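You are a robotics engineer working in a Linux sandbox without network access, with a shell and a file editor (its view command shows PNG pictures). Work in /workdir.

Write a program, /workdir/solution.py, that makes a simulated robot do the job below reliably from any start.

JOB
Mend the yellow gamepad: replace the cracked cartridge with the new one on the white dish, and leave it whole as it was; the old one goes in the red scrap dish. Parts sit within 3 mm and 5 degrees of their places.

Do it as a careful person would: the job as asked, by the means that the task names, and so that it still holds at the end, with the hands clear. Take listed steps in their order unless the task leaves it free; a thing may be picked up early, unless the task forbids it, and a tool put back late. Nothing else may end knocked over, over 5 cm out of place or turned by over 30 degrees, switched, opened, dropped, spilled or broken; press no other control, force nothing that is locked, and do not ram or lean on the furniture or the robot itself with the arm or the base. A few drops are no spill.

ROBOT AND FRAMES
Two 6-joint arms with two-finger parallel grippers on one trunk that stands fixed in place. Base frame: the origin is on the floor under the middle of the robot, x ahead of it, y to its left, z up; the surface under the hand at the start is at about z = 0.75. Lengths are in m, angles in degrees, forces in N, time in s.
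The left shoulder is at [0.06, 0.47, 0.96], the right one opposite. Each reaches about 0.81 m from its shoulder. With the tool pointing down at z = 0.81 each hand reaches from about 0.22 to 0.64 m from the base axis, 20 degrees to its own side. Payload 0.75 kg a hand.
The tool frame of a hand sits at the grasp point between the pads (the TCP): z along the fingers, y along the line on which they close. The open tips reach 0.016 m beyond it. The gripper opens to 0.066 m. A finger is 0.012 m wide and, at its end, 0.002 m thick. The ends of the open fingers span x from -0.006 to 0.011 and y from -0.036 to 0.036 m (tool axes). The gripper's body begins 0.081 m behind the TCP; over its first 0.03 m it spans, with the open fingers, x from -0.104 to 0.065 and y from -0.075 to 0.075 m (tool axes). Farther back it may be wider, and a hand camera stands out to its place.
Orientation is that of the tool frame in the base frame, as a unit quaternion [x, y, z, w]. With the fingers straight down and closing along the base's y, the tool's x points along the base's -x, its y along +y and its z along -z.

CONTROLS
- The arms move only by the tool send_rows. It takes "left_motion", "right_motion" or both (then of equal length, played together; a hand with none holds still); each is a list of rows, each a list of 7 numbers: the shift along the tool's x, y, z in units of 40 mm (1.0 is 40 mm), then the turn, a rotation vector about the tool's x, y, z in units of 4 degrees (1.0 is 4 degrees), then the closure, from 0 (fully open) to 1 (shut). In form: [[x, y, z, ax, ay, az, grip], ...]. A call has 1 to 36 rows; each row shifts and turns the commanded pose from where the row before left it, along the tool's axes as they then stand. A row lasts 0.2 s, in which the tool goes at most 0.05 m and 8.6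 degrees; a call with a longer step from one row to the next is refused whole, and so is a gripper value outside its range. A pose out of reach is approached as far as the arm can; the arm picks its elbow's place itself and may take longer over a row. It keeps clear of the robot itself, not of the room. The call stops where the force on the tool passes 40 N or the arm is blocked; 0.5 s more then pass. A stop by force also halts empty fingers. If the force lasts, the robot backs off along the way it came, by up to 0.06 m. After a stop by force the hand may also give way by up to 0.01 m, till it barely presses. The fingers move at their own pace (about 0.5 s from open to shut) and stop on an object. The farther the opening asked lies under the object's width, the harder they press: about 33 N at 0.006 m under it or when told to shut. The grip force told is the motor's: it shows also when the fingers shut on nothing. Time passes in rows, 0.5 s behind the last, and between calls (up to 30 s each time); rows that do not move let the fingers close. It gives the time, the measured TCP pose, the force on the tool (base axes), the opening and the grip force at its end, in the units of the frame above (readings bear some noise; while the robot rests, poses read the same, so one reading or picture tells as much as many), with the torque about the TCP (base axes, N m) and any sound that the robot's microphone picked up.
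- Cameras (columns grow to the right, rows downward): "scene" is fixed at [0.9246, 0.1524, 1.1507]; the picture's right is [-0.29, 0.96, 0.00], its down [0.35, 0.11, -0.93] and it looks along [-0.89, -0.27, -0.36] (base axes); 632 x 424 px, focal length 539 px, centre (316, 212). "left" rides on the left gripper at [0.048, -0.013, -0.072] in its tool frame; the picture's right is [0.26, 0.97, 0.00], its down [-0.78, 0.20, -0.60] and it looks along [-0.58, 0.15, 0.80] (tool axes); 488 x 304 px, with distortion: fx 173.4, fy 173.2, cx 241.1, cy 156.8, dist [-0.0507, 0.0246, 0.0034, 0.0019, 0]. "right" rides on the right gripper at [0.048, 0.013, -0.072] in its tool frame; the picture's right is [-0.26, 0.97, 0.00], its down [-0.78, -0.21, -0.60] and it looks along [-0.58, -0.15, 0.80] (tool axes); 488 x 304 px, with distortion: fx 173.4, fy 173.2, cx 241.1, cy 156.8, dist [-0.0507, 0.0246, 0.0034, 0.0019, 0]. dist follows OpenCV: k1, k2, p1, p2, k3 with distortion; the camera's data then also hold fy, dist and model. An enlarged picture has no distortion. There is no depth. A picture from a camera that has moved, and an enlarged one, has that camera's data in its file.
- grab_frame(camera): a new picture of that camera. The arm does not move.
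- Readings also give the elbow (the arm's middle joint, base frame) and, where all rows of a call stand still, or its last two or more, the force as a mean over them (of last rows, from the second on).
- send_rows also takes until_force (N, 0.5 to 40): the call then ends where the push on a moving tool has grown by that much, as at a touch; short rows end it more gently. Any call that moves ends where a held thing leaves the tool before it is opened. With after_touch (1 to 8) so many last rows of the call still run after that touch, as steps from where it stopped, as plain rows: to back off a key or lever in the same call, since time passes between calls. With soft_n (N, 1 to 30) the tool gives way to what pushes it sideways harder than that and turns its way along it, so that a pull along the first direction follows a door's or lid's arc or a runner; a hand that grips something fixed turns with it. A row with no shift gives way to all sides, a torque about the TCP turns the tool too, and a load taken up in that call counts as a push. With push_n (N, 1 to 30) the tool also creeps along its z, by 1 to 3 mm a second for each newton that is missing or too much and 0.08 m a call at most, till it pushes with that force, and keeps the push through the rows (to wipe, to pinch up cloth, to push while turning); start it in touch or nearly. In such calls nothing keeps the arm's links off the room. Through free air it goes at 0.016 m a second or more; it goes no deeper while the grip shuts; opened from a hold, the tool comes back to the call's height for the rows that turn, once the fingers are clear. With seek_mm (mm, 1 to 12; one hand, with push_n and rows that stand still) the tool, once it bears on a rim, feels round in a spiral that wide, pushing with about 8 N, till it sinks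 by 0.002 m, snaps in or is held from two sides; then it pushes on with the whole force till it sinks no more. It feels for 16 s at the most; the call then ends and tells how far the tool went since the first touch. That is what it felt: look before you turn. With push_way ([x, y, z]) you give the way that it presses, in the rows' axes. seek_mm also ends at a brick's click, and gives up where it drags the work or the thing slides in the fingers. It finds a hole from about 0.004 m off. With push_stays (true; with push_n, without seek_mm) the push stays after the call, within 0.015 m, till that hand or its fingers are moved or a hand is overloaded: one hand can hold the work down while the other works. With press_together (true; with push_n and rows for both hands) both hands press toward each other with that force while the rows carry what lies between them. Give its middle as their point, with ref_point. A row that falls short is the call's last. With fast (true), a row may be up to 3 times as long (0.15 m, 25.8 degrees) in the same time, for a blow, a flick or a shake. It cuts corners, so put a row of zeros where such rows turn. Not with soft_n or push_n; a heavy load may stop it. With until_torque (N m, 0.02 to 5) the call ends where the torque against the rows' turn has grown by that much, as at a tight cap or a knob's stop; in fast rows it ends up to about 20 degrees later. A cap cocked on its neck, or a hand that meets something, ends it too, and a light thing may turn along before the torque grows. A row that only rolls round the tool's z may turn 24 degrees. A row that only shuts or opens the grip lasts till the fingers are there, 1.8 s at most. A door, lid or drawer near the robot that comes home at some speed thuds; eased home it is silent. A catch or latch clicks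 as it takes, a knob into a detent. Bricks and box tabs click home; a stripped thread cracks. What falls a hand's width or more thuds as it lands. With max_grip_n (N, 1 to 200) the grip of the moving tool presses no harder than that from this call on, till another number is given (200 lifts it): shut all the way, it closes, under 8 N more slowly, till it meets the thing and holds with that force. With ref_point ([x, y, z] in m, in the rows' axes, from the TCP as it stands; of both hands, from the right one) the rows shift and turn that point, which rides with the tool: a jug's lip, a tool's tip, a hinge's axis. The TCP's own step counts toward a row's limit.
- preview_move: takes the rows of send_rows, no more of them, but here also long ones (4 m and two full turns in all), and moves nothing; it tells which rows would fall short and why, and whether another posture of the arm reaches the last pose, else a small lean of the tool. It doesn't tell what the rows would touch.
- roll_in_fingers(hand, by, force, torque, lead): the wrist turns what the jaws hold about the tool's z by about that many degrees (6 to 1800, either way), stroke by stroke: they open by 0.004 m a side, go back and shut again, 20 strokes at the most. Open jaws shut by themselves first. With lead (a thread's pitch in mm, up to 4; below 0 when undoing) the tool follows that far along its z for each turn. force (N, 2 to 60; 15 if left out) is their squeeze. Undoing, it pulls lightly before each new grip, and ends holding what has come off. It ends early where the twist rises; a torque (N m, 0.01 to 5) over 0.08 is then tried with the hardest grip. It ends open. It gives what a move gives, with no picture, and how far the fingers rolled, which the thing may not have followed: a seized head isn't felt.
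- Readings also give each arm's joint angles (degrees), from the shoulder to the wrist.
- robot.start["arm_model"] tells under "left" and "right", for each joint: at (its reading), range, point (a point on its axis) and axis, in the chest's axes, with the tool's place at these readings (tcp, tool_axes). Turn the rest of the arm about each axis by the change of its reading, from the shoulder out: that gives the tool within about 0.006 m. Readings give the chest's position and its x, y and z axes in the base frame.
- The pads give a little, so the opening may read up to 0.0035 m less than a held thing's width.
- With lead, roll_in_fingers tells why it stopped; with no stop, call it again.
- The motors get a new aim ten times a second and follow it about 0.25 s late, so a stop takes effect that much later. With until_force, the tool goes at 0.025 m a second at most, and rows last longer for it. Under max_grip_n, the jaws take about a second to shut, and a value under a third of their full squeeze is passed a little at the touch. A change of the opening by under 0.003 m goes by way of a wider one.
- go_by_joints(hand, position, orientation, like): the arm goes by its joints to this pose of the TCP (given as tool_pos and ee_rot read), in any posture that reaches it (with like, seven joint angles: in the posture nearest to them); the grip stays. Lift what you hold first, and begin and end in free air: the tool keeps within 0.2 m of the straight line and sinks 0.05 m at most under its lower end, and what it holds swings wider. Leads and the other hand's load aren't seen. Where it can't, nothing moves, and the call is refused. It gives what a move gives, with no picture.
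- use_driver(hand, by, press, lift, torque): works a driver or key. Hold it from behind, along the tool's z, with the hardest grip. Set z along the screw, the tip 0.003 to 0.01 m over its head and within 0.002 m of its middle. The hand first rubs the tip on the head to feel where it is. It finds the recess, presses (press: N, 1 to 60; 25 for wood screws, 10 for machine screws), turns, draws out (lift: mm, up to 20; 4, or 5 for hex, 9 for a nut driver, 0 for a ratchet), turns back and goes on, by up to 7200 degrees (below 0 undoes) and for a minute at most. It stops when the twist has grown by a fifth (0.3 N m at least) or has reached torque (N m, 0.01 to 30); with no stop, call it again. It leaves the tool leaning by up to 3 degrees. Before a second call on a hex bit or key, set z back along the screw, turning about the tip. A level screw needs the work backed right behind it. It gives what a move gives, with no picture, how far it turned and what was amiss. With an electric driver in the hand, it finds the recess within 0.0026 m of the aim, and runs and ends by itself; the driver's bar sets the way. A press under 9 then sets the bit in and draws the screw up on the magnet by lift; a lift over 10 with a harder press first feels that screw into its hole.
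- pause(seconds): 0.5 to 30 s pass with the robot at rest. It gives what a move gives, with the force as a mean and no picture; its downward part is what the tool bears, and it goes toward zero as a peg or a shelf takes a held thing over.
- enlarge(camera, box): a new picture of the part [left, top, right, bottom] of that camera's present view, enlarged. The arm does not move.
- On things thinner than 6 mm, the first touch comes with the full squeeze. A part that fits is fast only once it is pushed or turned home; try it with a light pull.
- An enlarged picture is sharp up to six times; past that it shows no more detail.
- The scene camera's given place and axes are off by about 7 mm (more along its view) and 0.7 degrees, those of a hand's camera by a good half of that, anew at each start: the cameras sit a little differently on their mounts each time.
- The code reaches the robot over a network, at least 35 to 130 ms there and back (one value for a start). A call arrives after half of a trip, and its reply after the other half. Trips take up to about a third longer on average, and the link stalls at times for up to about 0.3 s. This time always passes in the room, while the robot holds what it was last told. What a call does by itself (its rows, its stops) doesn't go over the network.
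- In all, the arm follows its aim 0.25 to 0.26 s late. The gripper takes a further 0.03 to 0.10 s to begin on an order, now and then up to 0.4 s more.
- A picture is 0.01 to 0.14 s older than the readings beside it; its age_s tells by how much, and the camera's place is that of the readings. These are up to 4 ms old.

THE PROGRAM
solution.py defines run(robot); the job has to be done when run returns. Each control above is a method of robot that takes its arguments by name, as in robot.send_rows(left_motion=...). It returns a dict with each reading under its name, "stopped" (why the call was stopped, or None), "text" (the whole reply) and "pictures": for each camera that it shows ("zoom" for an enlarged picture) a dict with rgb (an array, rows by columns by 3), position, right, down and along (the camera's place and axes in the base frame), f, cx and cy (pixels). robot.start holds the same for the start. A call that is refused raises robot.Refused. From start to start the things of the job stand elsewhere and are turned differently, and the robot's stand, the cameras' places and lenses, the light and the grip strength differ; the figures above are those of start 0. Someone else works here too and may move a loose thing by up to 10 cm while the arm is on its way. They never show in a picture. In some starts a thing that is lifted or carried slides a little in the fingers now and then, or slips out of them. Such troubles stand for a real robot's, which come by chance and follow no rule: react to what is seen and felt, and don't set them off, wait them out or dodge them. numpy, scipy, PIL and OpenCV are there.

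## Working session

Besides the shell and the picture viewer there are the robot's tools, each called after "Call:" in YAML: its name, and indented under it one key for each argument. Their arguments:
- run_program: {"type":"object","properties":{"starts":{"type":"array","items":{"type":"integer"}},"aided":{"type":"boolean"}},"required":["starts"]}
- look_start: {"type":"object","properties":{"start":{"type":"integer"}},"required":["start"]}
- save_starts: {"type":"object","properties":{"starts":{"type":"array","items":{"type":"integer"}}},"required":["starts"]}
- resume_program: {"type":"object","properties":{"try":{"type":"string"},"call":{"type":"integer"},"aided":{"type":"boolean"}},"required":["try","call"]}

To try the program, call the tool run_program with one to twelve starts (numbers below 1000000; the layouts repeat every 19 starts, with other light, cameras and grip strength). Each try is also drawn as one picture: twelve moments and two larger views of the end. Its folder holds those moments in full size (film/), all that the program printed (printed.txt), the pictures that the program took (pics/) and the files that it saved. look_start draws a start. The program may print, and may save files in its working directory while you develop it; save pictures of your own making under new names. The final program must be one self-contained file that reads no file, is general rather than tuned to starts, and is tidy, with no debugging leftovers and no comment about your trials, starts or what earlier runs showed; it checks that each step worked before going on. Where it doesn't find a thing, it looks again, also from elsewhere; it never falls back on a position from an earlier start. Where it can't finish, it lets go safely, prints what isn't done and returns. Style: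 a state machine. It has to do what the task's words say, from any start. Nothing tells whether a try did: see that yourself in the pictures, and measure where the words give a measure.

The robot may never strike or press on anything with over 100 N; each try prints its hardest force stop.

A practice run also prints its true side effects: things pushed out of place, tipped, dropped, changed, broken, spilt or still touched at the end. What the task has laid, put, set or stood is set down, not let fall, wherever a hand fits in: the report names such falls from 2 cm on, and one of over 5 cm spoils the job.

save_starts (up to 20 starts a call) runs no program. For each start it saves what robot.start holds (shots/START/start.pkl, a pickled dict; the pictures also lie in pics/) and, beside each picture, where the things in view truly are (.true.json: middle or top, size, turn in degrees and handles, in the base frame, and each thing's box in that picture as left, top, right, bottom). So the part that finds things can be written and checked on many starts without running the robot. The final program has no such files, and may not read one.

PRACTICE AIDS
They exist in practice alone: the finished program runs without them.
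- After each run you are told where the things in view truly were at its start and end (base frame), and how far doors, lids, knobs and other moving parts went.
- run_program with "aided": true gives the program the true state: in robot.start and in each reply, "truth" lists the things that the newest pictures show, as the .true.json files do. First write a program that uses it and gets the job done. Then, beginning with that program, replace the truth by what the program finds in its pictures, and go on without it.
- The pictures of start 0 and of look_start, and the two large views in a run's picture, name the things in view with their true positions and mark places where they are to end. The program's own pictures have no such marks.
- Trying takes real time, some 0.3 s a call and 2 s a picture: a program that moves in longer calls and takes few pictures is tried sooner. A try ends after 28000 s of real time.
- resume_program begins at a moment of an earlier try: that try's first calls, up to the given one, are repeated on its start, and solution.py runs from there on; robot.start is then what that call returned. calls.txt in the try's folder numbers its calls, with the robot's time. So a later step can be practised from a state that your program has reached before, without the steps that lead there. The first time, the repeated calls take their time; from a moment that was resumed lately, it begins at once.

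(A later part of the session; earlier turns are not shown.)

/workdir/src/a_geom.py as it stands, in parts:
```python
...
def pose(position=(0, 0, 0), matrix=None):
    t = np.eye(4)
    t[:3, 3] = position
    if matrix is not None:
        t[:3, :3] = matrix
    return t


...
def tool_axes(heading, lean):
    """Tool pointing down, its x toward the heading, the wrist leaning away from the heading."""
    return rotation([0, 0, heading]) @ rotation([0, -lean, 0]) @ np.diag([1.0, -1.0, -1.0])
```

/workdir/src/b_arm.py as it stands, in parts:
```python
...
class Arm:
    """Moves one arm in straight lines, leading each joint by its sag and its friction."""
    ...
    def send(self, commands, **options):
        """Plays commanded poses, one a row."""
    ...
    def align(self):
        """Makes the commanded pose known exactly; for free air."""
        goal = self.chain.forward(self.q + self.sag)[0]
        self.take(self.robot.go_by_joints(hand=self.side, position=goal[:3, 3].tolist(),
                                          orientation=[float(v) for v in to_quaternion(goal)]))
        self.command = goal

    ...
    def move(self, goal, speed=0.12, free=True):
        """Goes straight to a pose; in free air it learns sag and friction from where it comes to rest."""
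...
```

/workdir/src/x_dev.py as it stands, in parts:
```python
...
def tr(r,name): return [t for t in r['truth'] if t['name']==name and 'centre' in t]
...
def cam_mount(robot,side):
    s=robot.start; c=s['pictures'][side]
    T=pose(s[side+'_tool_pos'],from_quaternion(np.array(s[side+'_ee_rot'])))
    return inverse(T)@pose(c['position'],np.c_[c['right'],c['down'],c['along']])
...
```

```bash
cd /workdir && cat src/c_fit.py src/x_dev.py dev.py devfit.py vz.py
```

```text
# ---------------------------------------------------------------- fitting shapes to pictures

# What a material looks like: log brightness, red against green, yellow against blue.
LOOKS = {
    "table": (5.7, 0.13, 0.11), "yellow": (5.6, 0.14, 0.39), "grey": (4.9, 0.00, -0.01),
    "black": (4.3, 0.04, 0.06), "teal": (5.0, -0.35, -0.13), "brown": (5.0, 0.14, 0.26),
    "metal": (5.6, 0.04, 0.07), "red": (5.0, 0.60, 0.33), "white": (6.0, 0.03, 0.06),
}
LOOK_SCATTER = np.array([0.30, 0.035, 0.035])


def looks_of(rgb):
    red, green, blue = np.moveaxis(np.asarray(rgb, np.float32), -1, 0)
    total = red + green + blue + 8
    return np.stack([np.log(total), (red - green) / total, (red + green - 2 * blue) / (2 * total)], -1)


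class View:
    """A picture without distortion, and where its camera is told to be."""

    def __init__(self, picture):
        self.rgb = np.asarray(picture["rgb"], np.float32)
        self.f, self.centre = picture["f"], np.array([picture["cx"], picture["cy"]])
        u, _, vt = np.linalg.svd(np.c_[picture["right"], picture["down"], picture["along"]])
        self.told = pose(picture["position"], u @ vt)
        self.size = np.array(self.rgb.shape[1::-1])
        if "dist" in picture:
            lens = np.array([[self.f, 0, self.centre[0]], [0, picture["fy"], self.centre[1]], [0, 0, 1]])
            plain = np.array([[self.f, 0, self.centre[0]], [0, self.f, self.centre[1]], [0, 0, 1]])
            self.rgb = cv2.undistort(self.rgb, lens, np.array(picture["dist"], float), None, plain)
        self.looks = looks_of(cv2.GaussianBlur(self.rgb, (0, 0), 0.8))

    def pixels(self, points):
        """Where points in the camera's frame show."""
        return self.centre + self.f * points[..., :2] / np.maximum(points[..., 2:], 0.005)

    def rays(self, pixels):
        flat = (np.asarray(pixels, float) - self.centre) / self.f
        return np.concatenate([flat, np.ones_like(flat[..., :1])], -1)

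    def holds(self, pixels, margin=0):
        return ((pixels >= margin) & (pixels <= self.size - 1 - margin)).all(-1)


def sampled(image, pixels):
    pixels = np.asarray(pixels, np.float32)
    return cv2.remap(image, pixels[..., 0], pixels[..., 1], cv2.INTER_LINEAR, borderMode=cv2.BORDER_REPLICATE)


class Solid:
    """A convex piece of one material; trust says how much its outline counts in a fit."""

    def __init__(self, material, points, trust=1.0, on=None):
        self.material, self.points, self.trust, self.on = material, np.asarray(points) * MM, trust, on

    def outline(self, t):
        """Its outline's corners, in its own frame, for a pose t in the camera's frame."""
        seen = apply(t, self.points)
        flat = seen[:, :2] / np.maximum(seen[:, 2:], 0.005)
        return self.points[cv2.convexHull(np.float32(flat * 1000), returnPoints=False).ravel()]


class Pillow(Solid):
    """A slab whose edges are rounded, given by the middle line of the upper rounding."""

    def __init__(self, material, line, low, high, radius, trust):
        super().__init__(material, np.c_[line, np.full(len(line), high)], trust)
        self.drop, self.radius = (high - low) * MM, radius * MM
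        self.along = unit(np.roll(self.points, -1, 0) - np.roll(self.points, 1, 0))

    def outline(self, t):
        eye = inverse(t)[:3, 3]
        outward = np.cross(self.along, UP)
        centres = self.points - np.outer(((eye - self.points) * outward).sum(1) > 0, UP * self.drop)
        normals = unit(np.cross(self.along, eye - centres))
        return centres + self.radius * unit(np.cross(self.along, eye - centres - self.radius * normals))


class Edges:
    """Points on the visible outlines of one body, with the change of look expected across each."""

    def __init__(self, view, solids, t, behind=(), ahead=(), spacing=5.0):
        order = [(s, u) for group, u in (*behind, (solids, t), *ahead) for s in group]
        first = sum(len(group) for group, _ in behind)
        labels = np.zeros(view.size[::-1], np.uint8)
        rims = []
        for k, (solid, u) in enumerate(order):
            rims.append(solid.outline(u))
            corners = np.int32(np.clip(view.pixels(apply(u, rims[-1])), -3e4, 3e4) * 16)
            cv2.fillPoly(labels, [corners], k + 1, shift=4)
            if k >= first + len(solids):
                cv2.polylines(labels, [corners], True, k + 1, 5, shift=4)
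        looks = np.array([LOOKS["table"]] + [LOOKS[solid.material] for solid, _ in order])
        parts = []
        for k in range(first, first + len(solids)):
            solid, rim = order[k][0], np.r_[rims[k], rims[k][:1]]
            corners = view.pixels(apply(t, rim))
            run = np.r_[0, np.cumsum(np.linalg.norm(np.diff(corners, axis=0), axis=1))]
            if not solid.trust or not 12 < run[-1] < 2e4:
                continue
            at = np.linspace(0, run[-1], int(max(10, run[-1] / spacing)), endpoint=False)
            points, before, after = (np.stack([np.interp((at + d) % run[-1], run, c) for c in rim.T], 1) for d in (0, -1.5, 1.5))
            pixels = view.pixels(apply(t, points))
            along = view.pixels(apply(t, after)) - view.pixels(apply(t, before))
            normals = unit(along)[:, ::-1] * (1, -1) * np.sign(cv2.contourArea(np.float32(corners), True))
            probes = np.rint(pixels[:, None] + np.array([-1.8, 1.8, 3.5])[:, None] * normals[:, None]).astype(int)
            probes = np.clip(probes, 0, view.size - 1)
            inner, outer, farther = labels[probes[..., 1], probes[..., 0]].T
            change = looks[k + 1] - (looks[outer] if solid.on is None else np.tile(LOOKS[solid.on], (len(at), 1)))
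            keep = view.holds(pixels, 4) & (inner == k + 1) & (outer <= k) & (farther == outer)
            keep &= np.abs(change).any(1) & (np.linalg.norm(along, axis=1) > 2.6)
            parts.append([a[keep] for a in (points, pixels, normals, change, np.full(len(at), solid.trust),
                                            np.full(len(at), k - first), np.arange(len(at)))])
        if not parts:
            parts = [[np.zeros((0, n)) for n in (3, 2, 2, 3)] + [np.zeros(0, int)] * 3]
        self.points, self.pixels, self.normals, change, self.trust, self.solid, self.rank = map(np.concatenate, zip(*parts))
        self.filter = change / LOOK_SCATTER ** 2 / np.sum((change / LOOK_SCATTER) ** 2, 1, keepdims=True)
        self.view = view

    def response(self, reach):
        """How much of the expected change shows at each step along the normals."""
        steps = np.arange(-reach - 2, reach + 2.1, 0.5)
        spots = self.pixels[:, None] + steps[:, None] * self.normals[:, None]
        looks = sampled(self.view.looks, spots)
        change = looks[:, :-8] - looks[:, 8:]
        share = np.einsum("nsk,nk->ns", change, self.filter)
        return steps[4:-4], np.minimum(share, 1.0 + 0.1 * share)

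    def search(self, reach):
        """Offsets of the edges found along the normals, and which were found."""
        steps, share = self.response(reach)
        best = np.argmax(share * (1 - 0.3 * (steps / (reach + 1)) ** 2), 1)
        strength, offset = share[np.arange(len(best)), best], steps[best]
        near = np.arange(-3.5, 3.6, 0.5)
        along = self.normals[:, ::-1] * (1, -1)
        for _ in range(2):
            spots = self.pixels[:, None] + (offset[:, None] + near)[..., None] * self.normals[:, None]
            colours = sum(sampled(self.view.rgb, spots + d * along[:, None]) for d in (-1.2, 0, 1.2))
            across = colours[:, :3].mean(1) - colours[:, -3:].mean(1)
            slope = np.maximum(np.einsum("nsk,nk->ns", colours[:, :-2] - colours[:, 2:], across), 0) ** 2 + 1e-9
            offset = offset + (slope * near[1:-1]).sum(1) / slope.sum(1)
        return offset, (strength > 0.3) & (np.abs(offset) < reach + 1)

    def best_shift(self, reach):
        """The shift in the picture that lays the outlines best on edges."""
        stride = max(2, reach // 14)
        grid = np.arange(-reach, reach + 1, stride)
        shifts = np.stack(np.meshgrid(grid, grid), -1).reshape(-1, 2)
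        some = slice(None, None, max(1, len(self.pixels) // 160))
        looks = cv2.GaussianBlur(self.view.looks, (0, 0), stride * 0.6)
        spots = self.pixels[some, None] + shifts
        side = (1.5 + stride) * self.normals[some, None]
        share = np.einsum("nsk,nk->ns", sampled(looks, spots - side) - sampled(looks, spots + side), self.filter[some])
        score = np.sqrt(self.trust[some]) @ np.clip(share, -0.3, 0.8)
        return shifts[np.argmax(score * (1 - 0.15 * (shifts ** 2).sum(1) / reach ** 2))]


class Fit:
    """The pose of a body that lays its outlines on the edges in one or more views.

    Each shot is (view, the camera's pose, solids, bodies behind, bodies ahead); all poses are in one frame.
    The guess counts by its spread: three shifts and three turns along the given axes, about the pivot.
    """

    def __init__(self, shots, guess, spread, reach=0.003, axes=np.eye(3), pivot=(0, 0, 0), start=None):
        self.shots, self.pivot = shots, np.asarray(pivot, float)
        frame = np.kron(np.eye(2), axes)
        self.prior = frame @ np.diag(1 / np.asarray(spread, float) ** 2) @ frame.T
        self.guess = guess @ pose(self.pivot)
        self.pose = guess if start is None else start
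        view, camera = shots[0][:2]
        depth = apply(inverse(camera) @ self.pose, self.pivot)[2]
        self.scale = depth / view.f
        span = int(reach / self.scale)
        if span > 6:
            edges = self.edges(shots[0])
            if len(edges.points):
                shift = np.r_[edges.best_shift(span) * self.scale, 0]
                self.pose = shifted(self.pose, camera[:3, :3] @ shift)
        for pixels in ([min(12, span)] if span > 6 else []) + [6, 4, 3, 2]:
            self.refine(pixels)

    def edges(self, shot):
        view, camera, solids, behind, ahead = shot
        back = inverse(camera)
        return Edges(view, solids, back @ self.pose, *([(s, back @ t) for s, t in bodies] for bodies in (behind, ahead)))

    def refine(self, reach):
        sets = []
        for shot in self.shots:
            edges = self.edges(shot)
            if len(edges.points):
                offset, found = edges.search(reach)
                sets.append((edges, shot[1], edges.pixels + offset[:, None] * edges.normals, found))
        self.sets, self.share, self.count, self.variance = sets, 0.0, 0, np.linalg.inv(self.prior)
        if not sets:
            return
        trust = np.concatenate([edges.trust for edges, *_ in sets])
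        found = np.concatenate([s[3] for s in sets])
        for width in (reach * 0.6, reach * 0.4, max(0.6, reach * 0.25)):
            middle = self.pose @ pose(self.pivot)
            rows, errors = [], []
            for edges, camera, marks, _ in sets:
                points = apply(self.pose, edges.points)
                seen = apply(inverse(camera), points)
                errors.append(((marks - edges.view.pixels(seen)) * edges.normals).sum(1))
                slope = np.c_[edges.normals, -(edges.normals * seen[:, :2]).sum(1) / seen[:, 2]]
                slope = (slope * edges.view.f / seen[:, 2:]) @ camera[:3, :3].T
                rows.append(np.c_[slope, np.cross(points - middle[:3, 3], slope)])
            rows, errors = np.concatenate(rows), np.concatenate(errors)
            weights = found * trust / (1 + (errors / width) ** 2) / 1.5 ** 2
            self.variance = np.linalg.inv((rows.T * weights) @ rows + self.prior)
            step = self.variance @ (rows.T @ (weights * errors) + self.prior @ gap_between(middle, self.guess))
            self.pose = stepped(middle, step) @ pose(-self.pivot)
        self.errors = errors - rows @ step
        self.good = found & (np.abs(self.errors) < 1.5)
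        self.solid = np.concatenate([edges.solid for edges, *_ in sets])
        self.count = int(self.good.sum())
        self.share = float(trust @ self.good / trust.sum())


def ring(x, y, z, radius, count=28):
    angles = np.linspace(0, 2 * np.pi, count, endpoint=False)
    return np.c_[x + radius * np.cos(angles), y + radius * np.sin(angles), np.full(count, z)]


def oblong(x, y, z, half_x, half_y, radius):
    angles = np.linspace(0, np.pi / 2, 6)
    corner = np.c_[half_x - radius + radius * np.cos(angles), half_y - radius + radius * np.sin(angles)]
    flat = np.concatenate([corner * signs for signs in ((1, 1), (-1, 1), (-1, -1), (1, -1))])
    return np.c_[flat + (x, y), np.full(len(flat), z)]

import pickle
np.set_printoptions(precision=2,suppress=True,linewidth=200)
def tr(r,name): return [t for t in r['truth'] if t['name']==name and 'centre' in t]
def showtruth(r):
    print('   ',' '.join('%s %s y%d t%d;'%(t['name'].split()[0][:5],np.round(np.array(t['centre'])*1000).astype(int),t['yaw'],t['tilt']) for t in r['truth'] if 'centre' in t and t['name'] in ('yellow gamepad','cartridge','cracked cartridge','stick cover','thumb grip')))
def cam_mount(robot,side):
    s=robot.start; c=s['pictures'][side]
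    T=pose(s[side+'_tool_pos'],from_quaternion(np.array(s[side+'_ee_rot'])))
    return inverse(T)@pose(c['position'],np.c_[c['right'],c['down'],c['along']])
def look_pose(mount,target,dist,heading,lean):
    T=pose((0,0,0),tool_axes(heading,lean)); C=T@mount
    return shifted(T,np.array(target)-dist*unit(-C[:3,3]+T[:3,:3]@[0.012,0,0])-C[:3,3])
def zoom_at(robot,side,u,v,k):
    w,h=488/k/2,304/k/2
    return robot.enlarge(camera=side,box=[int(u-w),int(v-h),int(u+w),int(v+h)])
import numpy as np, pickle, cv2, json, glob
from PIL import Image
from scipy.spatial.transform import Rotation as Rot
np.set_printoptions(precision=2,suppress=True,linewidth=200)
def load(path):
    c=json.load(open(path.replace('.png','.json')))
    c={k:(np.array(v) if isinstance(v,list) else v) for k,v in c.items()}
    c['rgb']=np.array(Image.open(path).convert('RGB')); return c
def proj(c,P):
    d=np.atleast_2d(P)-c['position']
    z=d@c['along']; x=d@c['right']/z; y=d@c['down']/z
    if 'dist' in c:
        k1,k2,p1,p2,k3=c['dist']; r2=x*x+y*y; k=1+k1*r2+k2*r2*r2
        x,y=x*k+2*p1*x*y+p2*(r2+2*x*x), y*k+p1*(r2+2*y*y)+2*p2*x*y
    return np.c_[c['cx']+c['f']*x,c['cy']+c.get('fy',c['f'])*y]
def bright(rgb,g=0.5,s=2):
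    a=(np.clip(rgb/np.percentile(rgb,99),0,1)**g*255).astype(np.uint8)
    return cv2.resize(a,None,fx=s,fy=s,interpolation=cv2.INTER_CUBIC)
def dots(im,uv,s=2,col=(0,255,0),r=1):
    for u,v in uv:
        if abs(u)<5000 and abs(v)<5000: cv2.circle(im,(int(round(((u+.5)*s-.5)*16)),int(round(((v+.5)*s-.5)*16))),r*16,col,-1,cv2.LINE_AA,4)
def circ(c,r,n=40):
    a=np.linspace(0,2*np.pi,n,endpoint=False); return np.c_[c[0]+r*np.cos(a),c[1]+r*np.sin(a),np.full(n,c[2])]
def save(path,ims,nc=2):
    w=max(i.shape[1] for i in ims); h=max(i.shape[0] for i in ims)
    W=np.zeros((h*((len(ims)+nc-1)//nc),w*min(nc,len(ims)),3),np.uint8)
    for k,im in enumerate(ims): W[(k//nc)*h:(k//nc)*h+im.shape[0],(k%nc)*w:(k%nc)*w+im.shape[1]]=im
    Image.fromarray(W).save(path)
from dev import *
exec(open('src/a_geom.py').read()); exec(open('src/b_arm.py').read()); exec(open('src/c_fit.py').read())
from scipy.interpolate import CubicSpline
def draw(fit,k=0,s=2,g=0.6):
    edges,camera,marks,found=fit.sets[k]
    im=bright(edges.view.rgb,g,s)
    o=sum(len(x[0].points) for x in fit.sets[:k]); good=fit.good[o:o+len(marks)]
    px=edges.view.pixels(apply(inverse(camera)@fit.pose,edges.points))
    dots(im,px[good],s,(0,255,0)); dots(im,px[~good],s,(255,0,0)); dots(im,marks[found&~good],s,(0,80,255))
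    cv2.putText(im,'%.2f %d rms %.2f'%(fit.share,fit.count,np.sqrt(np.mean(fit.errors[fit.good]**2)) if fit.count else 9),(4,16),0,0.5,(255,255,255),1)
    return im
def rim_dist(view,solid,t,marks,normals):
    c=view.pixels(apply(t,solid.outline(t))); a=c; b=np.roll(c,-1,0); d=b-a
    w=np.clip(np.einsum('nmk,mk->nm',marks[:,None]-a,d)/np.maximum((d*d).sum(1),1e-9),0,1)
    v=marks[:,None]-(a+w[...,None]*d); dist=np.linalg.norm(v,axis=2); j=dist.argmin(1); i=np.arange(len(marks))
    return dist[i,j]*np.sign((v[i,j]*normals).sum(1))
def bundle(P,free,build,groups,prior=None,iters=3,reach=4,verbose=True,steps=None):
    """groups: list of dict(shots=[(view,cam,key,behind,ahead)], pose, guess, spread); build(P)->dict key->solids"""
    for it in range(iters):
        M=build(P); H=np.zeros((len(free),)*2); g=np.zeros(len(free)); tot=[]
        Ms=[build({**P,k:P[k]+0.05}) for k in free]
        for G in groups:
            shots=[(v,c,M[key],bh,ah) for v,c,key,bh,ah in G['shots']]
            f=Fit(shots,G['guess'],G['spread'],reach=G.pop('reach',0.0005),start=G['pose'],pivot=G.get('pivot',(0,0,0)),axes=G.get('axes',np.eye(3))); f.refine(reach); G['pose']=f.pose; G['fit']=f
            A=[];B=[];E=[];W=[]
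            keys={id(s[0]):s[2] for s in G['shots']}
            for edges,cam,marks,found in f.sets:
                key=keys[id(edges.view)]; t=inverse(cam)@f.pose; view=edges.view
                pts=apply(f.pose,edges.points); seen=apply(inverse(cam),pts)
                slope=np.c_[edges.normals,-(edges.normals*seen[:,:2]).sum(1)/seen[:,2]]; slope=(slope*view.f/seen[:,2:])@cam[:3,:3].T
                rows=np.c_[slope,np.cross(pts-apply(f.pose,f.pivot),slope)]
                e=np.zeros(len(marks)); Jp=np.zeros((len(marks),len(free)))
                for s in np.unique(edges.solid):
                    m=edges.solid==s; S=M[key][s]
                    e[m]=rim_dist(view,S,t,marks[m],edges.normals[m])
                    for j,Mj in enumerate(Ms):
                        Sj=Mj[key][s]
                        if not np.array_equal(Sj.points,S.points) or getattr(Sj,'radius',0)!=getattr(S,'radius',0) or getattr(Sj,'drop',0)!=getattr(S,'drop',0):
                            Jp[m,j]=-(rim_dist(view,Sj,t,marks[m],edges.normals[m])-e[m])/0.05
                A.append(rows);B.append(Jp);E.append(e);W.append(found*edges.trust/(1+(e/1.0)**2)/1.5**2)
            A,B,E,W=map(np.concatenate,(A,B,E,W))
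            Haa=(A.T*W)@A+f.prior; Hab=(A.T*W)@B; ga=A.T@(W*E)+f.prior@gap_between(f.pose@pose(f.pivot),f.guess)
            K=np.linalg.solve(Haa,Hab); H+=(B.T*W)@B-Hab.T@K; g+=B.T@(W*E)-K.T@ga; tot.append((f.share,np.sqrt((W*E*E).sum()/W.sum())))
        H+=np.eye(len(free))*0.5
        for k,(m,sd) in (prior or {}).items():
            if k in free: j=free.index(k); H[j,j]+=1/sd**2; g[j]+=(m-P[k])/sd**2
        d=np.linalg.solve(H,g); sd=np.sqrt(np.diag(np.linalg.inv(H)))
        for k,x in zip(free,d): P[k]+=float(np.clip(x,-1.5,1.5))
        if verbose: print('it',it,np.mean(tot,0),'max step %.2f'%np.abs(d).max())
    if verbose: print(', '.join('%s=%.2f(%.2f)'%(k,P[k],s) for k,s in zip(free,sd)))
    return P
import sys
from dev import *
d=sys.argv[1]; pat=sys.argv[2] if len(sys.argv)>2 else '*zoom'; nc=int(sys.argv[3]) if len(sys.argv)>3 else 3; s=float(sys.argv[4]) if len(sys.argv)>4 else 1
fs=sorted(glob.glob(f'runs/{d}*/pics/{pat}.png'))
ims=[]
for f in fs:
    im=bright(np.array(Image.open(f).convert('RGB')),0.6,s)
    cv2.putText(im,f.split('/')[-1][:-4],(2,12),0,0.4,(0,255,0),1); ims.append(im)
save('tmp/a.png',ims,nc)
```

```bash
cd /workdir && cat t4.py solution.py | tail -120; cat tile.py; ls runs/012_start3 runs/012_start3/pics runs/006_start3/pics runs/007_start3/pics | head -150
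```

```text
            t, jacobian = self.forward(q)
            error = gap_between(t, goal)
            if np.abs(error).max() < 1e-5:
                return q
            step = np.linalg.solve(jacobian.T @ jacobian + 1e-6 * np.eye(6), jacobian.T @ error)
            q += step * min(1.0, 0.4 / np.abs(step).max())
        return None

    def stretch(self, goal):
        """Distance from the shoulder to the wrist."""
        return np.linalg.norm(goal[:3, 3] - self.hand_length * goal[:3, 2] - self.shoulder)


class Arm:
    """Moves one arm in straight lines, leading each joint by its sag and its friction."""

    def __init__(self, robot, side, heard):
        self.robot, self.side, self.heard = robot, side, heard
        self.chain = Chain(robot.start["arm_model"][side], np.array(robot.start["chest position"]))
        self.sag = np.radians([0, -1.2, -0.1, 0, -0.2, 0])
        self.friction = np.radians([0.25, 0.7, 0.55, 0.25, 0.35, 0.3])
        self.closure = 0.0
        self.take(robot.start)
        self.command = self.chain.forward(self.q + self.sag)[0]

    def take(self, reply):
        """Notes the readings of a reply."""
        side = self.side
        self.pose = pose(reply[side + "_tool_pos"], from_quaternion(np.array(reply[side + "_ee_rot"])))
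        self.gap = reply[side + "_finger_gap"]
        self.force = np.array(reply[side + "_contact_force"])
        told = np.radians(reply[side + "_joint angles"])[Chain.JOINTS]
        t, jacobian = self.chain.forward(told)
        rows = np.r_[jacobian / np.repeat([0.04 * MM, 8e-4], 3)[:, None], np.eye(6) / 5e-4]
        errors = np.r_[gap_between(t, self.pose) / np.repeat([0.04 * MM, 8e-4], 3), np.zeros(6)]
        self.q = told + np.linalg.lstsq(rows, errors, rcond=None)[0]
        self.pose = self.chain.forward(self.q)[0]
        self.stopped = reply["stopped"]
        self.heard += [line[7:] for line in reply["text"].split("\n") if line.startswith("heard: ")]

    def send(self, commands, **options):
        """Plays commanded poses, one a row."""
        rows = []
        for goal in commands:
            step = inverse(self.command) @ goal
            rows.append([*(step[:3, 3] / 0.04), *(np.degrees(turn_of(step)) / 4), self.closure])
            self.command = goal
        for first in range(0, len(rows), 36):
            motion = {self.side + "_motion": np.array(rows[first:first + 36]).tolist()}
            self.take(self.robot.send_rows(**motion, **options))
            if self.stopped:
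                self.command = self.chain.forward(self.q + self.sag)[0]
                return

    def align(self):
        """Makes the commanded pose known exactly; for free air."""
        goal = self.chain.forward(self.q + self.sag)[0]
        self.take(self.robot.go_by_joints(hand=self.side, position=goal[:3, 3].tolist(),
                                          orientation=[float(v) for v in to_quaternion(goal)]))
        self.command = goal

    def line(self, goal, speed):
        """Joint angles along the straight line to a pose, one set a row."""
        way = gap_between(self.pose, goal)
        count = int(max(1, np.ceil(np.linalg.norm(way[:3]) / (0.2 * speed)), np.ceil(np.linalg.norm(way[3:]) / 0.1)))
        path = [self.q]
        for k in range(1, count + 1):
            q = self.chain.solve(stepped(self.pose, way * k / count), path[-1])
            if q is None:
                raise Trouble("a pose is out of the %s arm's reach" % self.side)
            path.append(q)

    def move(self, goal, speed=0.12, free=True):
        """Goes straight to a pose; in free air it learns sag and friction from where it comes to rest."""
        path = self.line(goal, speed)
        sense = np.clip(np.diff(path, axis=0) / np.radians(0.02), -1, 1)
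        aims = [path[0] + sense[0] * self.friction, *(path[1:] + sense * self.friction)]
        aims += [aims[-1], path[-1]]
        self.send([self.chain.forward(q + self.sag)[0] for q in aims])
        if free and not self.stopped:
            self.learn(path, sense[-1])

    def learn(self, path, sense):
        short = path[-1] - self.q
        self.log = (np.degrees(path[-1] - path[0]), sense, np.degrees(short))

import pickle
np.set_printoptions(precision=2,suppress=True,linewidth=200)
def tr(r,name): return [t for t in r['truth'] if t['name']==name and 'centre' in t]
def showtruth(r):
    print('   ',' '.join('%s %s y%d t%d;'%(t['name'].split()[0][:5],np.round(np.array(t['centre'])*1000).astype(int),t['yaw'],t['tilt']) for t in r['truth'] if 'centre' in t and t['name'] in ('yellow gamepad','cartridge','cracked cartridge','stick cover','thumb grip')))
def cam_mount(robot,side):
    s=robot.start; c=s['pictures'][side]
    T=pose(s[side+'_tool_pos'],from_quaternion(np.array(s[side+'_ee_rot'])))
    return inverse(T)@pose(c['position'],np.c_[c['right'],c['down'],c['along']])
def look_pose(mount,target,dist,heading,lean):
    T=pose((0,0,0),tool_axes(heading,lean)); C=T@mount
    return shifted(T,np.array(target)-dist*unit(-C[:3,3]+T[:3,:3]@[0.012,0,0])-C[:3,3])
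def zoom_at(robot,side,u,v,k):
    w,h=488/k/2,304/k/2
    return robot.enlarge(camera=side,box=[int(u-w),int(v-h),int(u+w),int(v+h)])
def run(robot):
    heard=[]
    A={h:Arm(robot,h,heard) for h in ('right','left')}
    for a in A.values(): a.align()
    A['left'].move(pose([0.3,0.35,1.0],tool_axes(np.pi,0)))
    a=A['right']; M=cam_mount(robot,'right'); print(M)
    g=np.array(tr(robot.start,'yellow gamepad')[0]['centre']); g[2]=0.778
    log=[]
    def shot(u,v,k,tag):
        r=zoom_at(robot,'right',u,v,k); log.append(dict(tag=tag,pic=r['pictures']['zoom'],pose=a.pose,gap=a.gap))
    for i,(hd,ln,d) in enumerate([(180,30,0.2),(180,0,0.2),(90,20,0.2),(90,-10,0.2),(225,-5,0.2),(135,-15,0.2),(270,0,0.2),(180,-20,0.2)]):
        T=look_pose(M,g,d,np.radians(hd),np.radians(ln))
        a.move(T,0.2); a.take(robot.pause(seconds=1))
        c=robot.grab_frame(camera='right')['pictures']['right']; log.append(dict(tag=('full',i),pic=c,pose=a.pose,gap=a.gap))
        dd=g-c['position']; u=c['cx']+c['f']*(dd@c['right'])/(dd@c['along']); v=c['cy']+c['f']*(dd@c['down'])/(dd@c['along'])
        shot(u,v,2.2,('pad',i))
        shot(u,v,4,('pad',i))
    pickle.dump(log,open('log.pkl','wb'))
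import sys
from PIL import Image, ImageDraw
out=sys.argv[1]; nc=int(sys.argv[2]); files=sys.argv[3:]
scale=1.0
if files[0].startswith('s='): scale=float(files[0][2:]); files=files[1:]
ims=[Image.open(f).convert('RGB') for f in files]
ims=[im.resize((int(im.width*scale),int(im.height*scale)),Image.LANCZOS) if scale!=1 else im for im in ims]
w=max(i.width for i in ims); h=max(i.height for i in ims)
W=Image.new('RGB',(w*nc,h*((len(ims)+nc-1)//nc)))
for k,(im,f) in enumerate(zip(ims,files)):
    W.paste(im,((k%nc)*w,(k//nc)*h))
    ImageDraw.Draw(W).text(((k%nc)*w+2,(k//nc)*h+2),f.split('/')[-1],fill=(0,255,0))
W.save(out)
runs/006_start3/pics:
000_left.json
000_left.png
000_right.json
000_right.png
000_scene.json
000_scene.png
004_zoom.json
004_zoom.png
008_zoom.json
008_zoom.png
010_zoom.json
010_zoom.png
011_zoom.json
011_zoom.png
023_zoom.json
023_zoom.png
024_zoom.json
024_zoom.png

runs/007_start3/pics:
000_left.json
000_left.png
000_right.json
000_right.png
000_scene.json
000_scene.png
040_zoom.json
040_zoom.png
042_zoom.json
042_zoom.png
046_zoom.json
046_zoom.png
057_zoom.json
057_zoom.png
058_zoom.json
058_zoom.png
069_zoom.json
069_zoom.png
073_zoom.json
073_zoom.png
074_zoom.json
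074_zoom.png

runs/012_start3:
calls.txt
film
film.png
log.pkl
pics
printed.txt
solution.py

runs/012_start3/pics:
000_left.json
000_left.png
000_right.json
000_right.png
000_scene.json
000_scene.png
007_right.json
007_right.png
008_zoom.json
008_zoom.png
009_zoom.json
009_zoom.png
013_right.json
013_right.png
014_zoom.json
014_zoom.png
015_zoom.json
015_zoom.png
019_right.json
019_right.png
020_zoom.json
020_zoom.png
021_zoom.json
021_zoom.png
025_right.json
025_right.png
026_zoom.json
026_zoom.png
027_zoom.json
027_zoom.png
031_right.json
031_right.png
032_zoom.json
032_zoom.png
033_zoom.json
033_zoom.png
037_right.json
037_right.png
038_zoom.json
038_zoom.png
039_zoom.json
039_zoom.png
043_right.json
043_right.png
044_zoom.json
044_zoom.png
045_zoom.json
045_zoom.png
049_right.json
049_right.png
050_zoom.json
050_zoom.png
051_zoom.json
051_zoom.png
```

View /workdir/start0/pics/000_scene.png

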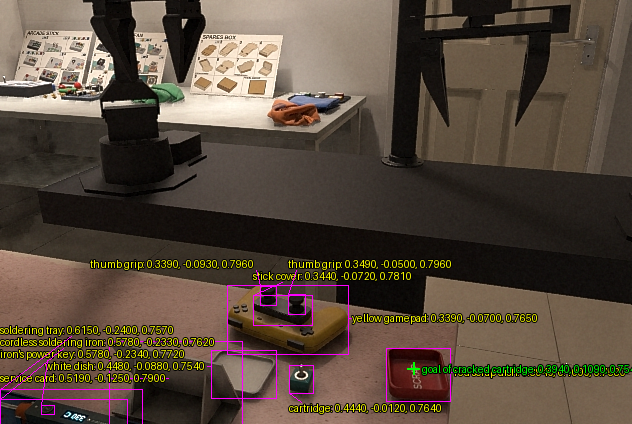

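```bash
cd /workdir && cat t4.py; python vz.py 007 '*zoom' 3 1; cat runs/007_start3/printed.txt | head -60
```

```text
from devfit import *
L=pickle.load(open('runs/012_start3/log.pkl','rb'))
G0=flat_pose(0.3334,-0.185,0.75,np.radians(-92))
half=[(0,-23),(14,-23),(27,-23.5),(34,-28),(38,-38),(44,-49),(56,-53),(69,-49),(76,-36),(75,-20),(72,0),(69,18),(65,31),(56,38),(42,39.5),(20,40),(0,40)]
half=np.array(half,float)
full=np.r_[half,half[-2:0:-1]*(-1,1)]
tn=unit(np.roll(full,-1,0)-np.roll(full,1,0)); nrm=(tn[:,::-1]*(1,-1))[:len(half)]
P=dict(r=8,lo=8,top=26.5,cx=38,cy=15,cr=5,ch=36.5,cb=0.7,dx=-52,dy=22,dl=9,dw=3,dh=29,bx=52,by=22,bo=7.5,br=3.3,bh=29,sx=16,sy=28,sl=3,sw=1.5,sh=27.5,fr=10.5,f0=37.5,f1=39,kr=9.5,k0=50,k1=53.5,gx=22)
for i in range(len(half)): P['o%d'%i]=0.
def line(P):
    h=half+nrm*np.array([P['o%d'%i] for i in range(len(half))])[:,None]
    f=np.r_[h,h[-2:0:-1]*(-1,1),h[:1]]; s=np.r_[0,np.cumsum(np.linalg.norm(np.diff(f,axis=0),axis=1))]
    cs=CubicSpline(s,f,bc_type='periodic'); u=np.linspace(0,s[-1],160,endpoint=False)
    return cs(u)-P['r']*unit(cs(u,1))[:,::-1]*(1,-1),h
def build(P):
    globals().update({'p_'+k:v for k,v in P.items()})
    S=[Pillow('yellow',line(P)[0],p_lo,p_top-p_r,p_r,0.3)]
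    for a,b in ((p_dl,p_dw),(p_dw,p_dl)): S.append(Solid('black',np.r_[oblong(p_dx,p_dy,p_top,a,b,.5),oblong(p_dx,p_dy,p_dh,a,b,.5)]))
    for a,b in ((1,0),(-1,0),(0,1),(0,-1)): S.append(Solid('grey',np.r_[ring(p_bx+a*p_bo,p_by+b*p_bo,p_top,p_br),ring(p_bx+a*p_bo,p_by+b*p_bo,p_bh,p_br)]))
    for a in (1,-1): S.append(Solid('black',np.r_[oblong(a*p_sx,p_sy,p_top,p_sl,p_sw,1.3),oblong(a*p_sx,p_sy,p_sh,p_sl,p_sw,1.3)]))
    S.append(Solid('grey',np.r_[oblong(0,0,p_top,p_cx,p_cy,p_cr),oblong(0,0,p_ch-p_cb,p_cx,p_cy,p_cr),oblong(0,0,p_ch,p_cx-p_cb,p_cy-p_cb,p_cr-p_cb)]))
    for a in (1,-1): S.append(Solid('black',np.r_[ring(a*p_gx,0,p_f0,p_fr),ring(a*p_gx,0,p_f1,p_fr)],0.5))
    for a in (1,-1): S.append(Solid('black',np.r_[ring(a*p_gx,0,p_k0,p_kr),ring(a*p_gx,0,p_k1,p_kr)],0.5))
    return dict(pad=S)
if __name__=='__main__':
    groups=[]
    for i in range(8):
        vs=[View(e['pic']) for e in L if e['tag']==('pad',i)]
        groups.append(dict(shots=[(v,vs[0].told,'pad',[],[]) for v in vs],pose=G0,guess=G0,spread=[.01]*3+[.1]*3,reach=0.02,pivot=(0,0,.026)))
    free=[k for k in P if k not in('top','cx','cb')]
    bundle(P,free,build,groups,iters=8,prior=dict(gx=(22,0.05)))
    pickle.dump(P,open('tmp/P.pkl','wb'))
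    for G in groups: print(gap_between(G0,G['pose'])[:3]*1000,np.degrees(gap_between(G0,G['pose'])[3:]))
    print(line(P)[1].round(1).tolist())
    save('tmp/a.png',[draw(groups[i]['fit'],k) for i,k in ((0,0),(1,1),(5,1),(6,0))],2)
down t 16.5 [ 333.3 -163.5  811.8] [  0.    -0.51 -91.94] F [0.2, -1.0, 1.7] gap 0.04 0.1 None []
closed t 17.6 [ 333.6 -163.8  811.6] [  0.13  -0.77 -91.94] F [0.5, 0.8, 1.9] gap 0.0178 32.8 None ['heard: pop']
up t 20.5 [ 329.  -168.8  835.9] [ -2.05  -0.9  -91.93] F [0.9, -0.5, -5.9] gap 0.0178 32.6 None ['heard: snap']
    [('yellow ga', [0.323, -0.191, 0.79], -92.0, 2), ('cartridge', [0.44, -0.024, 0.764], -166.0, 0), ('stick cov', [0.329, -0.191, 0.806], -92.0, 2), ('thumb gri', [0.33, -0.169, 0.82], -92.0, 2), ('thumb gri', [0.328, -0.213, 0.821], -92.0, 2)]
set t 29.9 [ 453.8 -198.5  816.4] [  3.96  -1.02 -91.75] F [-4.0, -1.8, 3.3] gap 0.0178 33.3 stopped in row 4 (right hand): the force on the tool changed by as much as was asked; the commanded pose now lies on the row's line, as far along as the tool got ["stopped in row 4 (right hand): the force on the tool changed by as much as was asked; the commanded pose now lies on the row's line, as far along as the tool got"]
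    [('yellow ga', [0.448, -0.219, 0.772], -92.0, 0), ('cartridge', [0.44, -0.024, 0.764], -166.0, 0), ('stick cov', [0.454, -0.219, 0.789], -92.0, 0), ('thumb gri', [0.454, -0.197, 0.804], -91.0, 0), ('thumb gri', [0.453, -0.241, 0.804], -92.0, 0)]
left t 32.3 [ 447.7 -202.1  874.5] [  2.43  -0.77 -91.69] F [0.3, 0.8, -3.0] gap 0.0396 0.1 None []
    [('yellow ga', [0.448, -0.219, 0.772], -92.0, 0), ('cartridge', [0.44, -0.024, 0.764], -166.0, 0), ('stick cov', [0.454, -0.219, 0.789], -92.0, 0), ('thumb gri', [0.454, -0.197, 0.804], -91.0, 0), ('thumb gri', [0.453, -0.241, 0.804], -92.0, 0)]
down t 46.0 [ 452.  -195.8  812.5] [  4.35  -1.02 -91.66] F [0.3, 0.2, 2.1] gap 0.0396 0.2 None []
closed t 47.1 [ 452.1 -195.9  812.3] [  4.35  -1.15 -91.66] F [-0.5, 0.3, 3.1] gap 0.0196 32.8 None []
up t 50.0 [ 444.7 -201.4  836.5] [  2.3   -0.77 -91.77] F [0.4, 0.8, -2.7] gap 0.0196 33.1 None ['heard: pop']
    [('yellow ga', [0.443, -0.226, 0.772], -91.0, 7), ('cartridge', [0.44, -0.024, 0.764], -166.0, 0), ('stick cov', [0.448, -0.228, 0.789], -91.0, 7), ('thumb gri', [0.446, -0.203, 0.828], -91.0, 2), ('thumb gri', [0.448, -0.251, 0.8], -91.0, 7)]
set t 58.7 [ 447.5 -164.9  800.6] [  5.76  -1.28 -91.71] F [-0.1, -0.3, 5.1] gap 0.0196 33.5 stopped in row 4 (right hand): the force on the tool changed by as much as was asked; the commanded pose now lies on the row's line, as far along as the tool got ["stopped in row 4 (right hand): the force on the tool changed by as much as was asked; the commanded pose now lies on the row's line, as far along as the tool got"]
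    [('yellow ga', [0.446, -0.225, 0.774], -92.0, 3), ('cartridge', [0.44, -0.024, 0.764], -166.0, 0), ('stick cov', [0.452, -0.224, 0.79], -92.0, 3), ('thumb gri', [0.449, -0.166, 0.792], -91.0, 1), ('thumb gri', [0.452, -0.246, 0.806], -92.0, 3)]
left t 61.0 [ 438.9 -171.3  857.4] [  4.22  -1.15 -91.66] F [0.1, -0.6, -2.9] gap 0.0396 0.0 None []
    [('yellow ga', [0.444, -0.227, 0.772], -92.0, 6), ('cartridge', [0.44, -0.024, 0.764], -166.0, 0), ('stick cov', [0.45, -0.229, 0.788], -92.0, 6), ('thumb gri', [0.45, -0.175, 0.798], -89.0, 6), ('thumb gri', [0.449, -0.253, 0.8], -92.0, 6)]
down t 75.6 [ 450.7 -227.5  797.3] [  6.78  -1.41 -91.69] F [-1.0, -1.2, 7.3] gap 0.0525 0.1 None []
closed t 81.5 [ 452.  -227.4  798.2] [  7.03  -1.28 -91.68] F [-2.0, -2.6, 6.5] gap 0.0333 32.9 None ['heard: pop']
up t 82.4 [ 451.8 -227.5  798.2] [  7.04  -1.28 -91.76] F [1.9, 0.0, 5.4] gap 0.0333 33.2 None []
    [('yellow ga', [0.451, -0.23, 0.771], -91.0, 6), ('cartridge', [0.456, -0.21, 0.792], -91.0, 6), ('cartridge', [0.44, -0.024, 0.764], -166.0, 0), ('stick cov', [0.455, -0.232, 0.788], -91.0, 6), ('thumb gri', [0.46, -0.185, 0.796], -69.0, 6), ('thumb gri', [0.455, -0.255, 0.8], -91.0, 6)]
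up t 83.2 [ 450.4 -228.   798.2] [  6.52  -1.15 -91.86] F [4.1, 2.4, 1.5] gap 0.0333 32.8 None []
    [('yellow ga', [0.449, -0.231, 0.771], -91.0, 5), ('cartridge', [0.455, -0.211, 0.792], -91.0, 5), ('cartridge', [0.44, -0.024, 0.764], -166.0, 0), ('stick cov', [0.453, -0.233, 0.788], -91.0, 5), ('thumb gri', [0.459, -0.185, 0.795], -69.0, 5), ('thumb gri', [0.454, -0.256, 0.8], -91.0, 5)]
up t 84.1 [ 448.6 -229.4  800.2] [  5.89  -1.15 -91.87] F [2.9, 0.8, 1.3] gap 0.0326 32.8 None ['heard: pop']
    [('yellow ga', [0.448, -0.232, 0.771], -92.0, 5), ('cartridge', [0.453, -0.212, 0.792], -92.0, 7), ('cartridge', [0.44, -0.024, 0.764], -166.0, 0), ('stick cov', [0.451, -0.233, 0.789], -92.0, 6), ('thumb gri', [0.458, -0.186, 0.795], -70.0, 5), ('thumb gri', [0.451, -0.257, 0.802], -92.0, 6)]
up t 84.9 [ 447.8 -230.2  800.9] [  5.63  -1.02 -91.8 ] F [5.8, 2.6, -1.3] gap 0.0289 33.0 None []
    [('yellow ga', [0.444, -0.232, 0.771], -92.0, 6), ('cartridge', [0.45, -0.213, 0.792], -92.0, 6), ('cartridge', [0.44, -0.024, 0.764], -166.0, 0), ('stick cov', [0.448, -0.234, 0.789], -92.0, 6), ('thumb gri', [0.448, -0.187, 0.796], -60.0, 6), ('thumb gri', [0.448, -0.258, 0.801], -99.0, 6)]
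up t 85.8 [ 446.5 -230.9  803.4] [  5.37  -1.02 -91.8 ] F [4.1, 3.3, -2.7] gap 0.0289 33.2 None []
    [('yellow ga', [0.443, -0.233, 0.771], -92.0, 6), ('cartridge', [0.449, -0.213, 0.792], -92.0, 6), ('cartridge', [0.44, -0.024, 0.764], -166.0, 0), ('stick cov', [0.447, -0.235, 0.792], -92.0, 6), ('thumb gri', [0.449, -0.188, 0.796], -62.0, 6), ('thumb gri', [0.447, -0.259, 0.804], -99.0, 6)]
up t 86.7 [ 445.4 -231.6  806.7] [  5.11  -0.9  -91.81] F [4.7, 2.4, -3.5] gap 0.0289 33.2 None []
    [('yellow ga', [0.442, -0.233, 0.771], -92.0, 6), ('cartridge', [0.449, -0.214, 0.792], -92.0, 6), ('cartridge', [0.44, -0.024, 0.764], -166.0, 0), ('stick cov', [0.446, -0.236, 0.795], -92.0, 5), ('thumb gri', [0.449, -0.189, 0.797], -63.0, 3), ('thumb gri', [0.446, -0.259, 0.807], -99.0, 5)]
up t 87.5 [ 442.7 -233.   825.2] [  4.99  -0.77 -91.81] F [2.7, 1.3, -2.9] gap 0.0289 33.1 None []
    [('yellow ga', [0.443, -0.233, 0.771], -92.0, 6), ('cartridge', [0.449, -0.214, 0.792], -92.0, 6), ('cartridge', [0.44, -0.024, 0.764], -166.0, 0), ('stick cov', [0.444, -0.237, 0.814], -92.0, 5), ('thumb gri', [0.45, -0.189, 0.796], -62.0, 6), ('thumb gri', [0.444, -0.261, 0.826], -99.0, 5)]
set t 97.2 [ 343.6 -318.7  768.1] [  6.27  -1.15 -91.7 ] F [-0.4, 0.4, 1.8] gap 0.0289 33.3 stopped in row 4 (right hand): the force on the tool changed by as much as was asked; the commanded pose now lies on the row's line, as far along as the tool got ["stopped in row 4 (right hand): the force on the tool changed by as much as was asked; the commanded pose now lies on the row's line, as far along as the tool got"]
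    [('yellow ga', [0.444, -0.235, 0.771], -94.0, 6), ('cartridge', [0.452, -0.216, 0.791], -94.0, 6), ('cartridge', [0.44, -0.024, 0.764], -166.0, 0), ('stick cov', [0.344, -0.322, 0.757], -91.0, 4), ('thumb gri', [0.457, -0.196, 0.795], -70.0, 6), ('thumb gri', [0.345, -0.345, 0.77], -98.0, 4)]
left t 99.5 [ 334.5 -323.2  832.4] [  5.24  -0.89 -91.65] F [-0.9, -0.2, -3.8] gap 0.0599 0.1 None []
    [('yellow ga', [0.444, -0.235, 0.771], -94.0, 6), ('cartridge', [0.452, -0.216, 0.791], -94.0, 6), ('cartridge', [0.44, -0.024, 0.764], -166.0, 0), ('stick cov', [0.345, -0.322, 0.755], -91.0, 0), ('thumb gri', [0.457, -0.196, 0.795], -70.0, 6), ('thumb gri', [0.345, -0.345, 0.769], -98.0, 0)]
```

View /workdir/tmp/a.png

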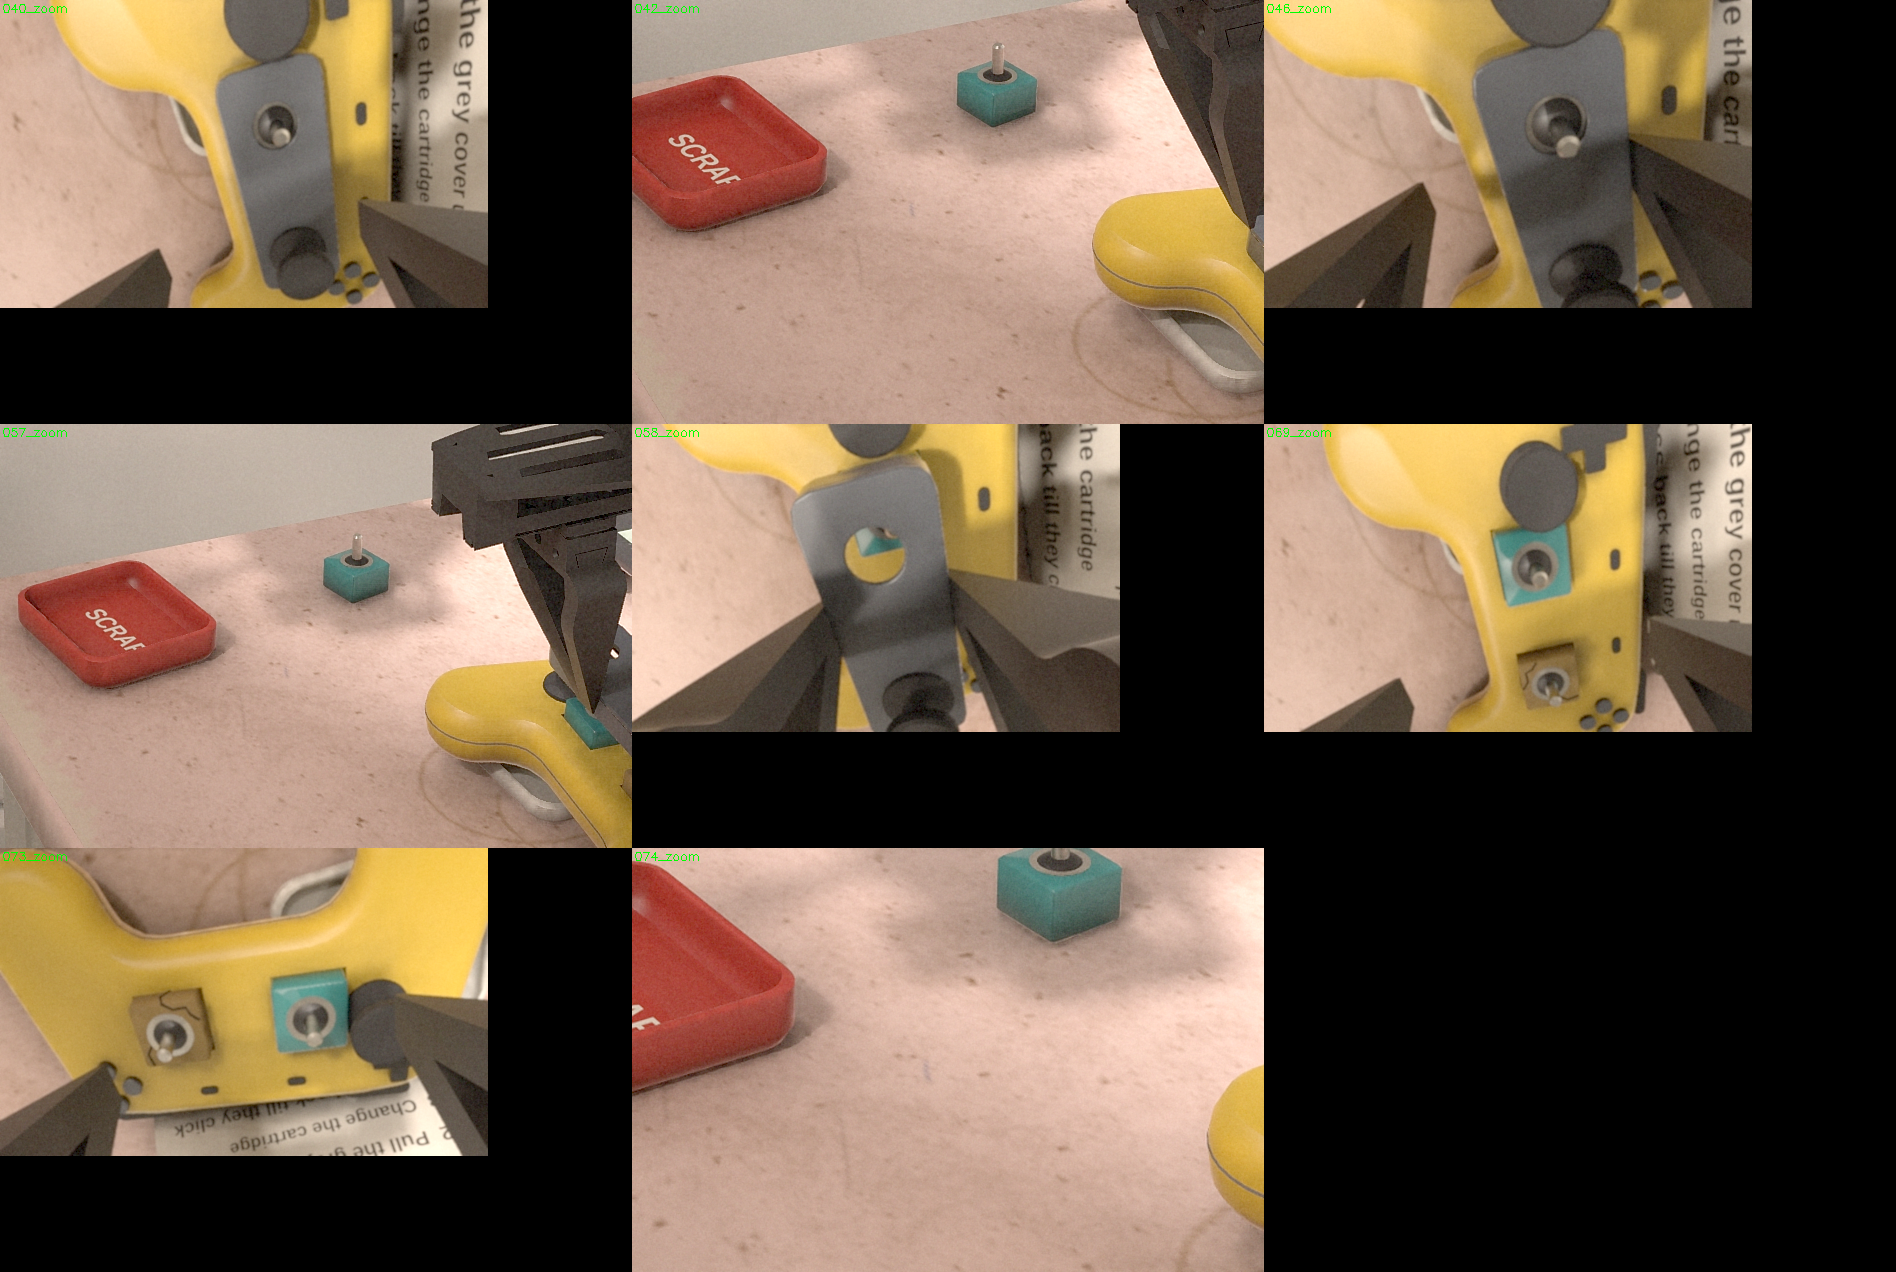

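```bash
cd /workdir && cat > mk.sh <<'EOF'
#!/bin/bash
# usage: mk.sh part1 part2 ... -> solution.py
cat "$@" > solution.py
python -m py_compile solution.py && wc -l solution.py
EOF
chmod +x mk.sh
cat > tmp/e1.py <<'EOF'
def run(robot):
    heard=[]
    A={h:Arm(robot,h,heard) for h in ('right','left')}
    for a in A.values(): a.align()
    g=np.array(tr(robot.start,'yellow gamepad')[0]['centre'])
    log=[]
    for side in ('right','left'):
        a=A[side]; s=1 if side=='left' else -1
        o=A['left' if side=='right' else 'right']
        o.move(pose([0.25,-s*0.35,1.0],tool_axes(np.pi,0)),0.2)
        a.move(pose([g[0]-0.0,g[1]-0.16,0.86],tool_axes(np.pi,0)),0.2)
        M=cam_mount(robot,side)
        for gap in (66,52,38,24,10):
            a.closure=1-gap/66; a.send([a.command]*2)
            r=robot.enlarge(camera=side,box=[244-111,190-69,244+111,190+69]); log.append(dict(side=side,pic=r['pictures']['zoom'],pose=a.pose,gap=a.gap,mount=M))
        a.closure=0
    pickle.dump(log,open('log.pkl','wb'))
EOF
./mk.sh src/a_geom.py src/b_arm.py src/x_dev.py tmp/e1.py
```

```text
245 solution.py
```

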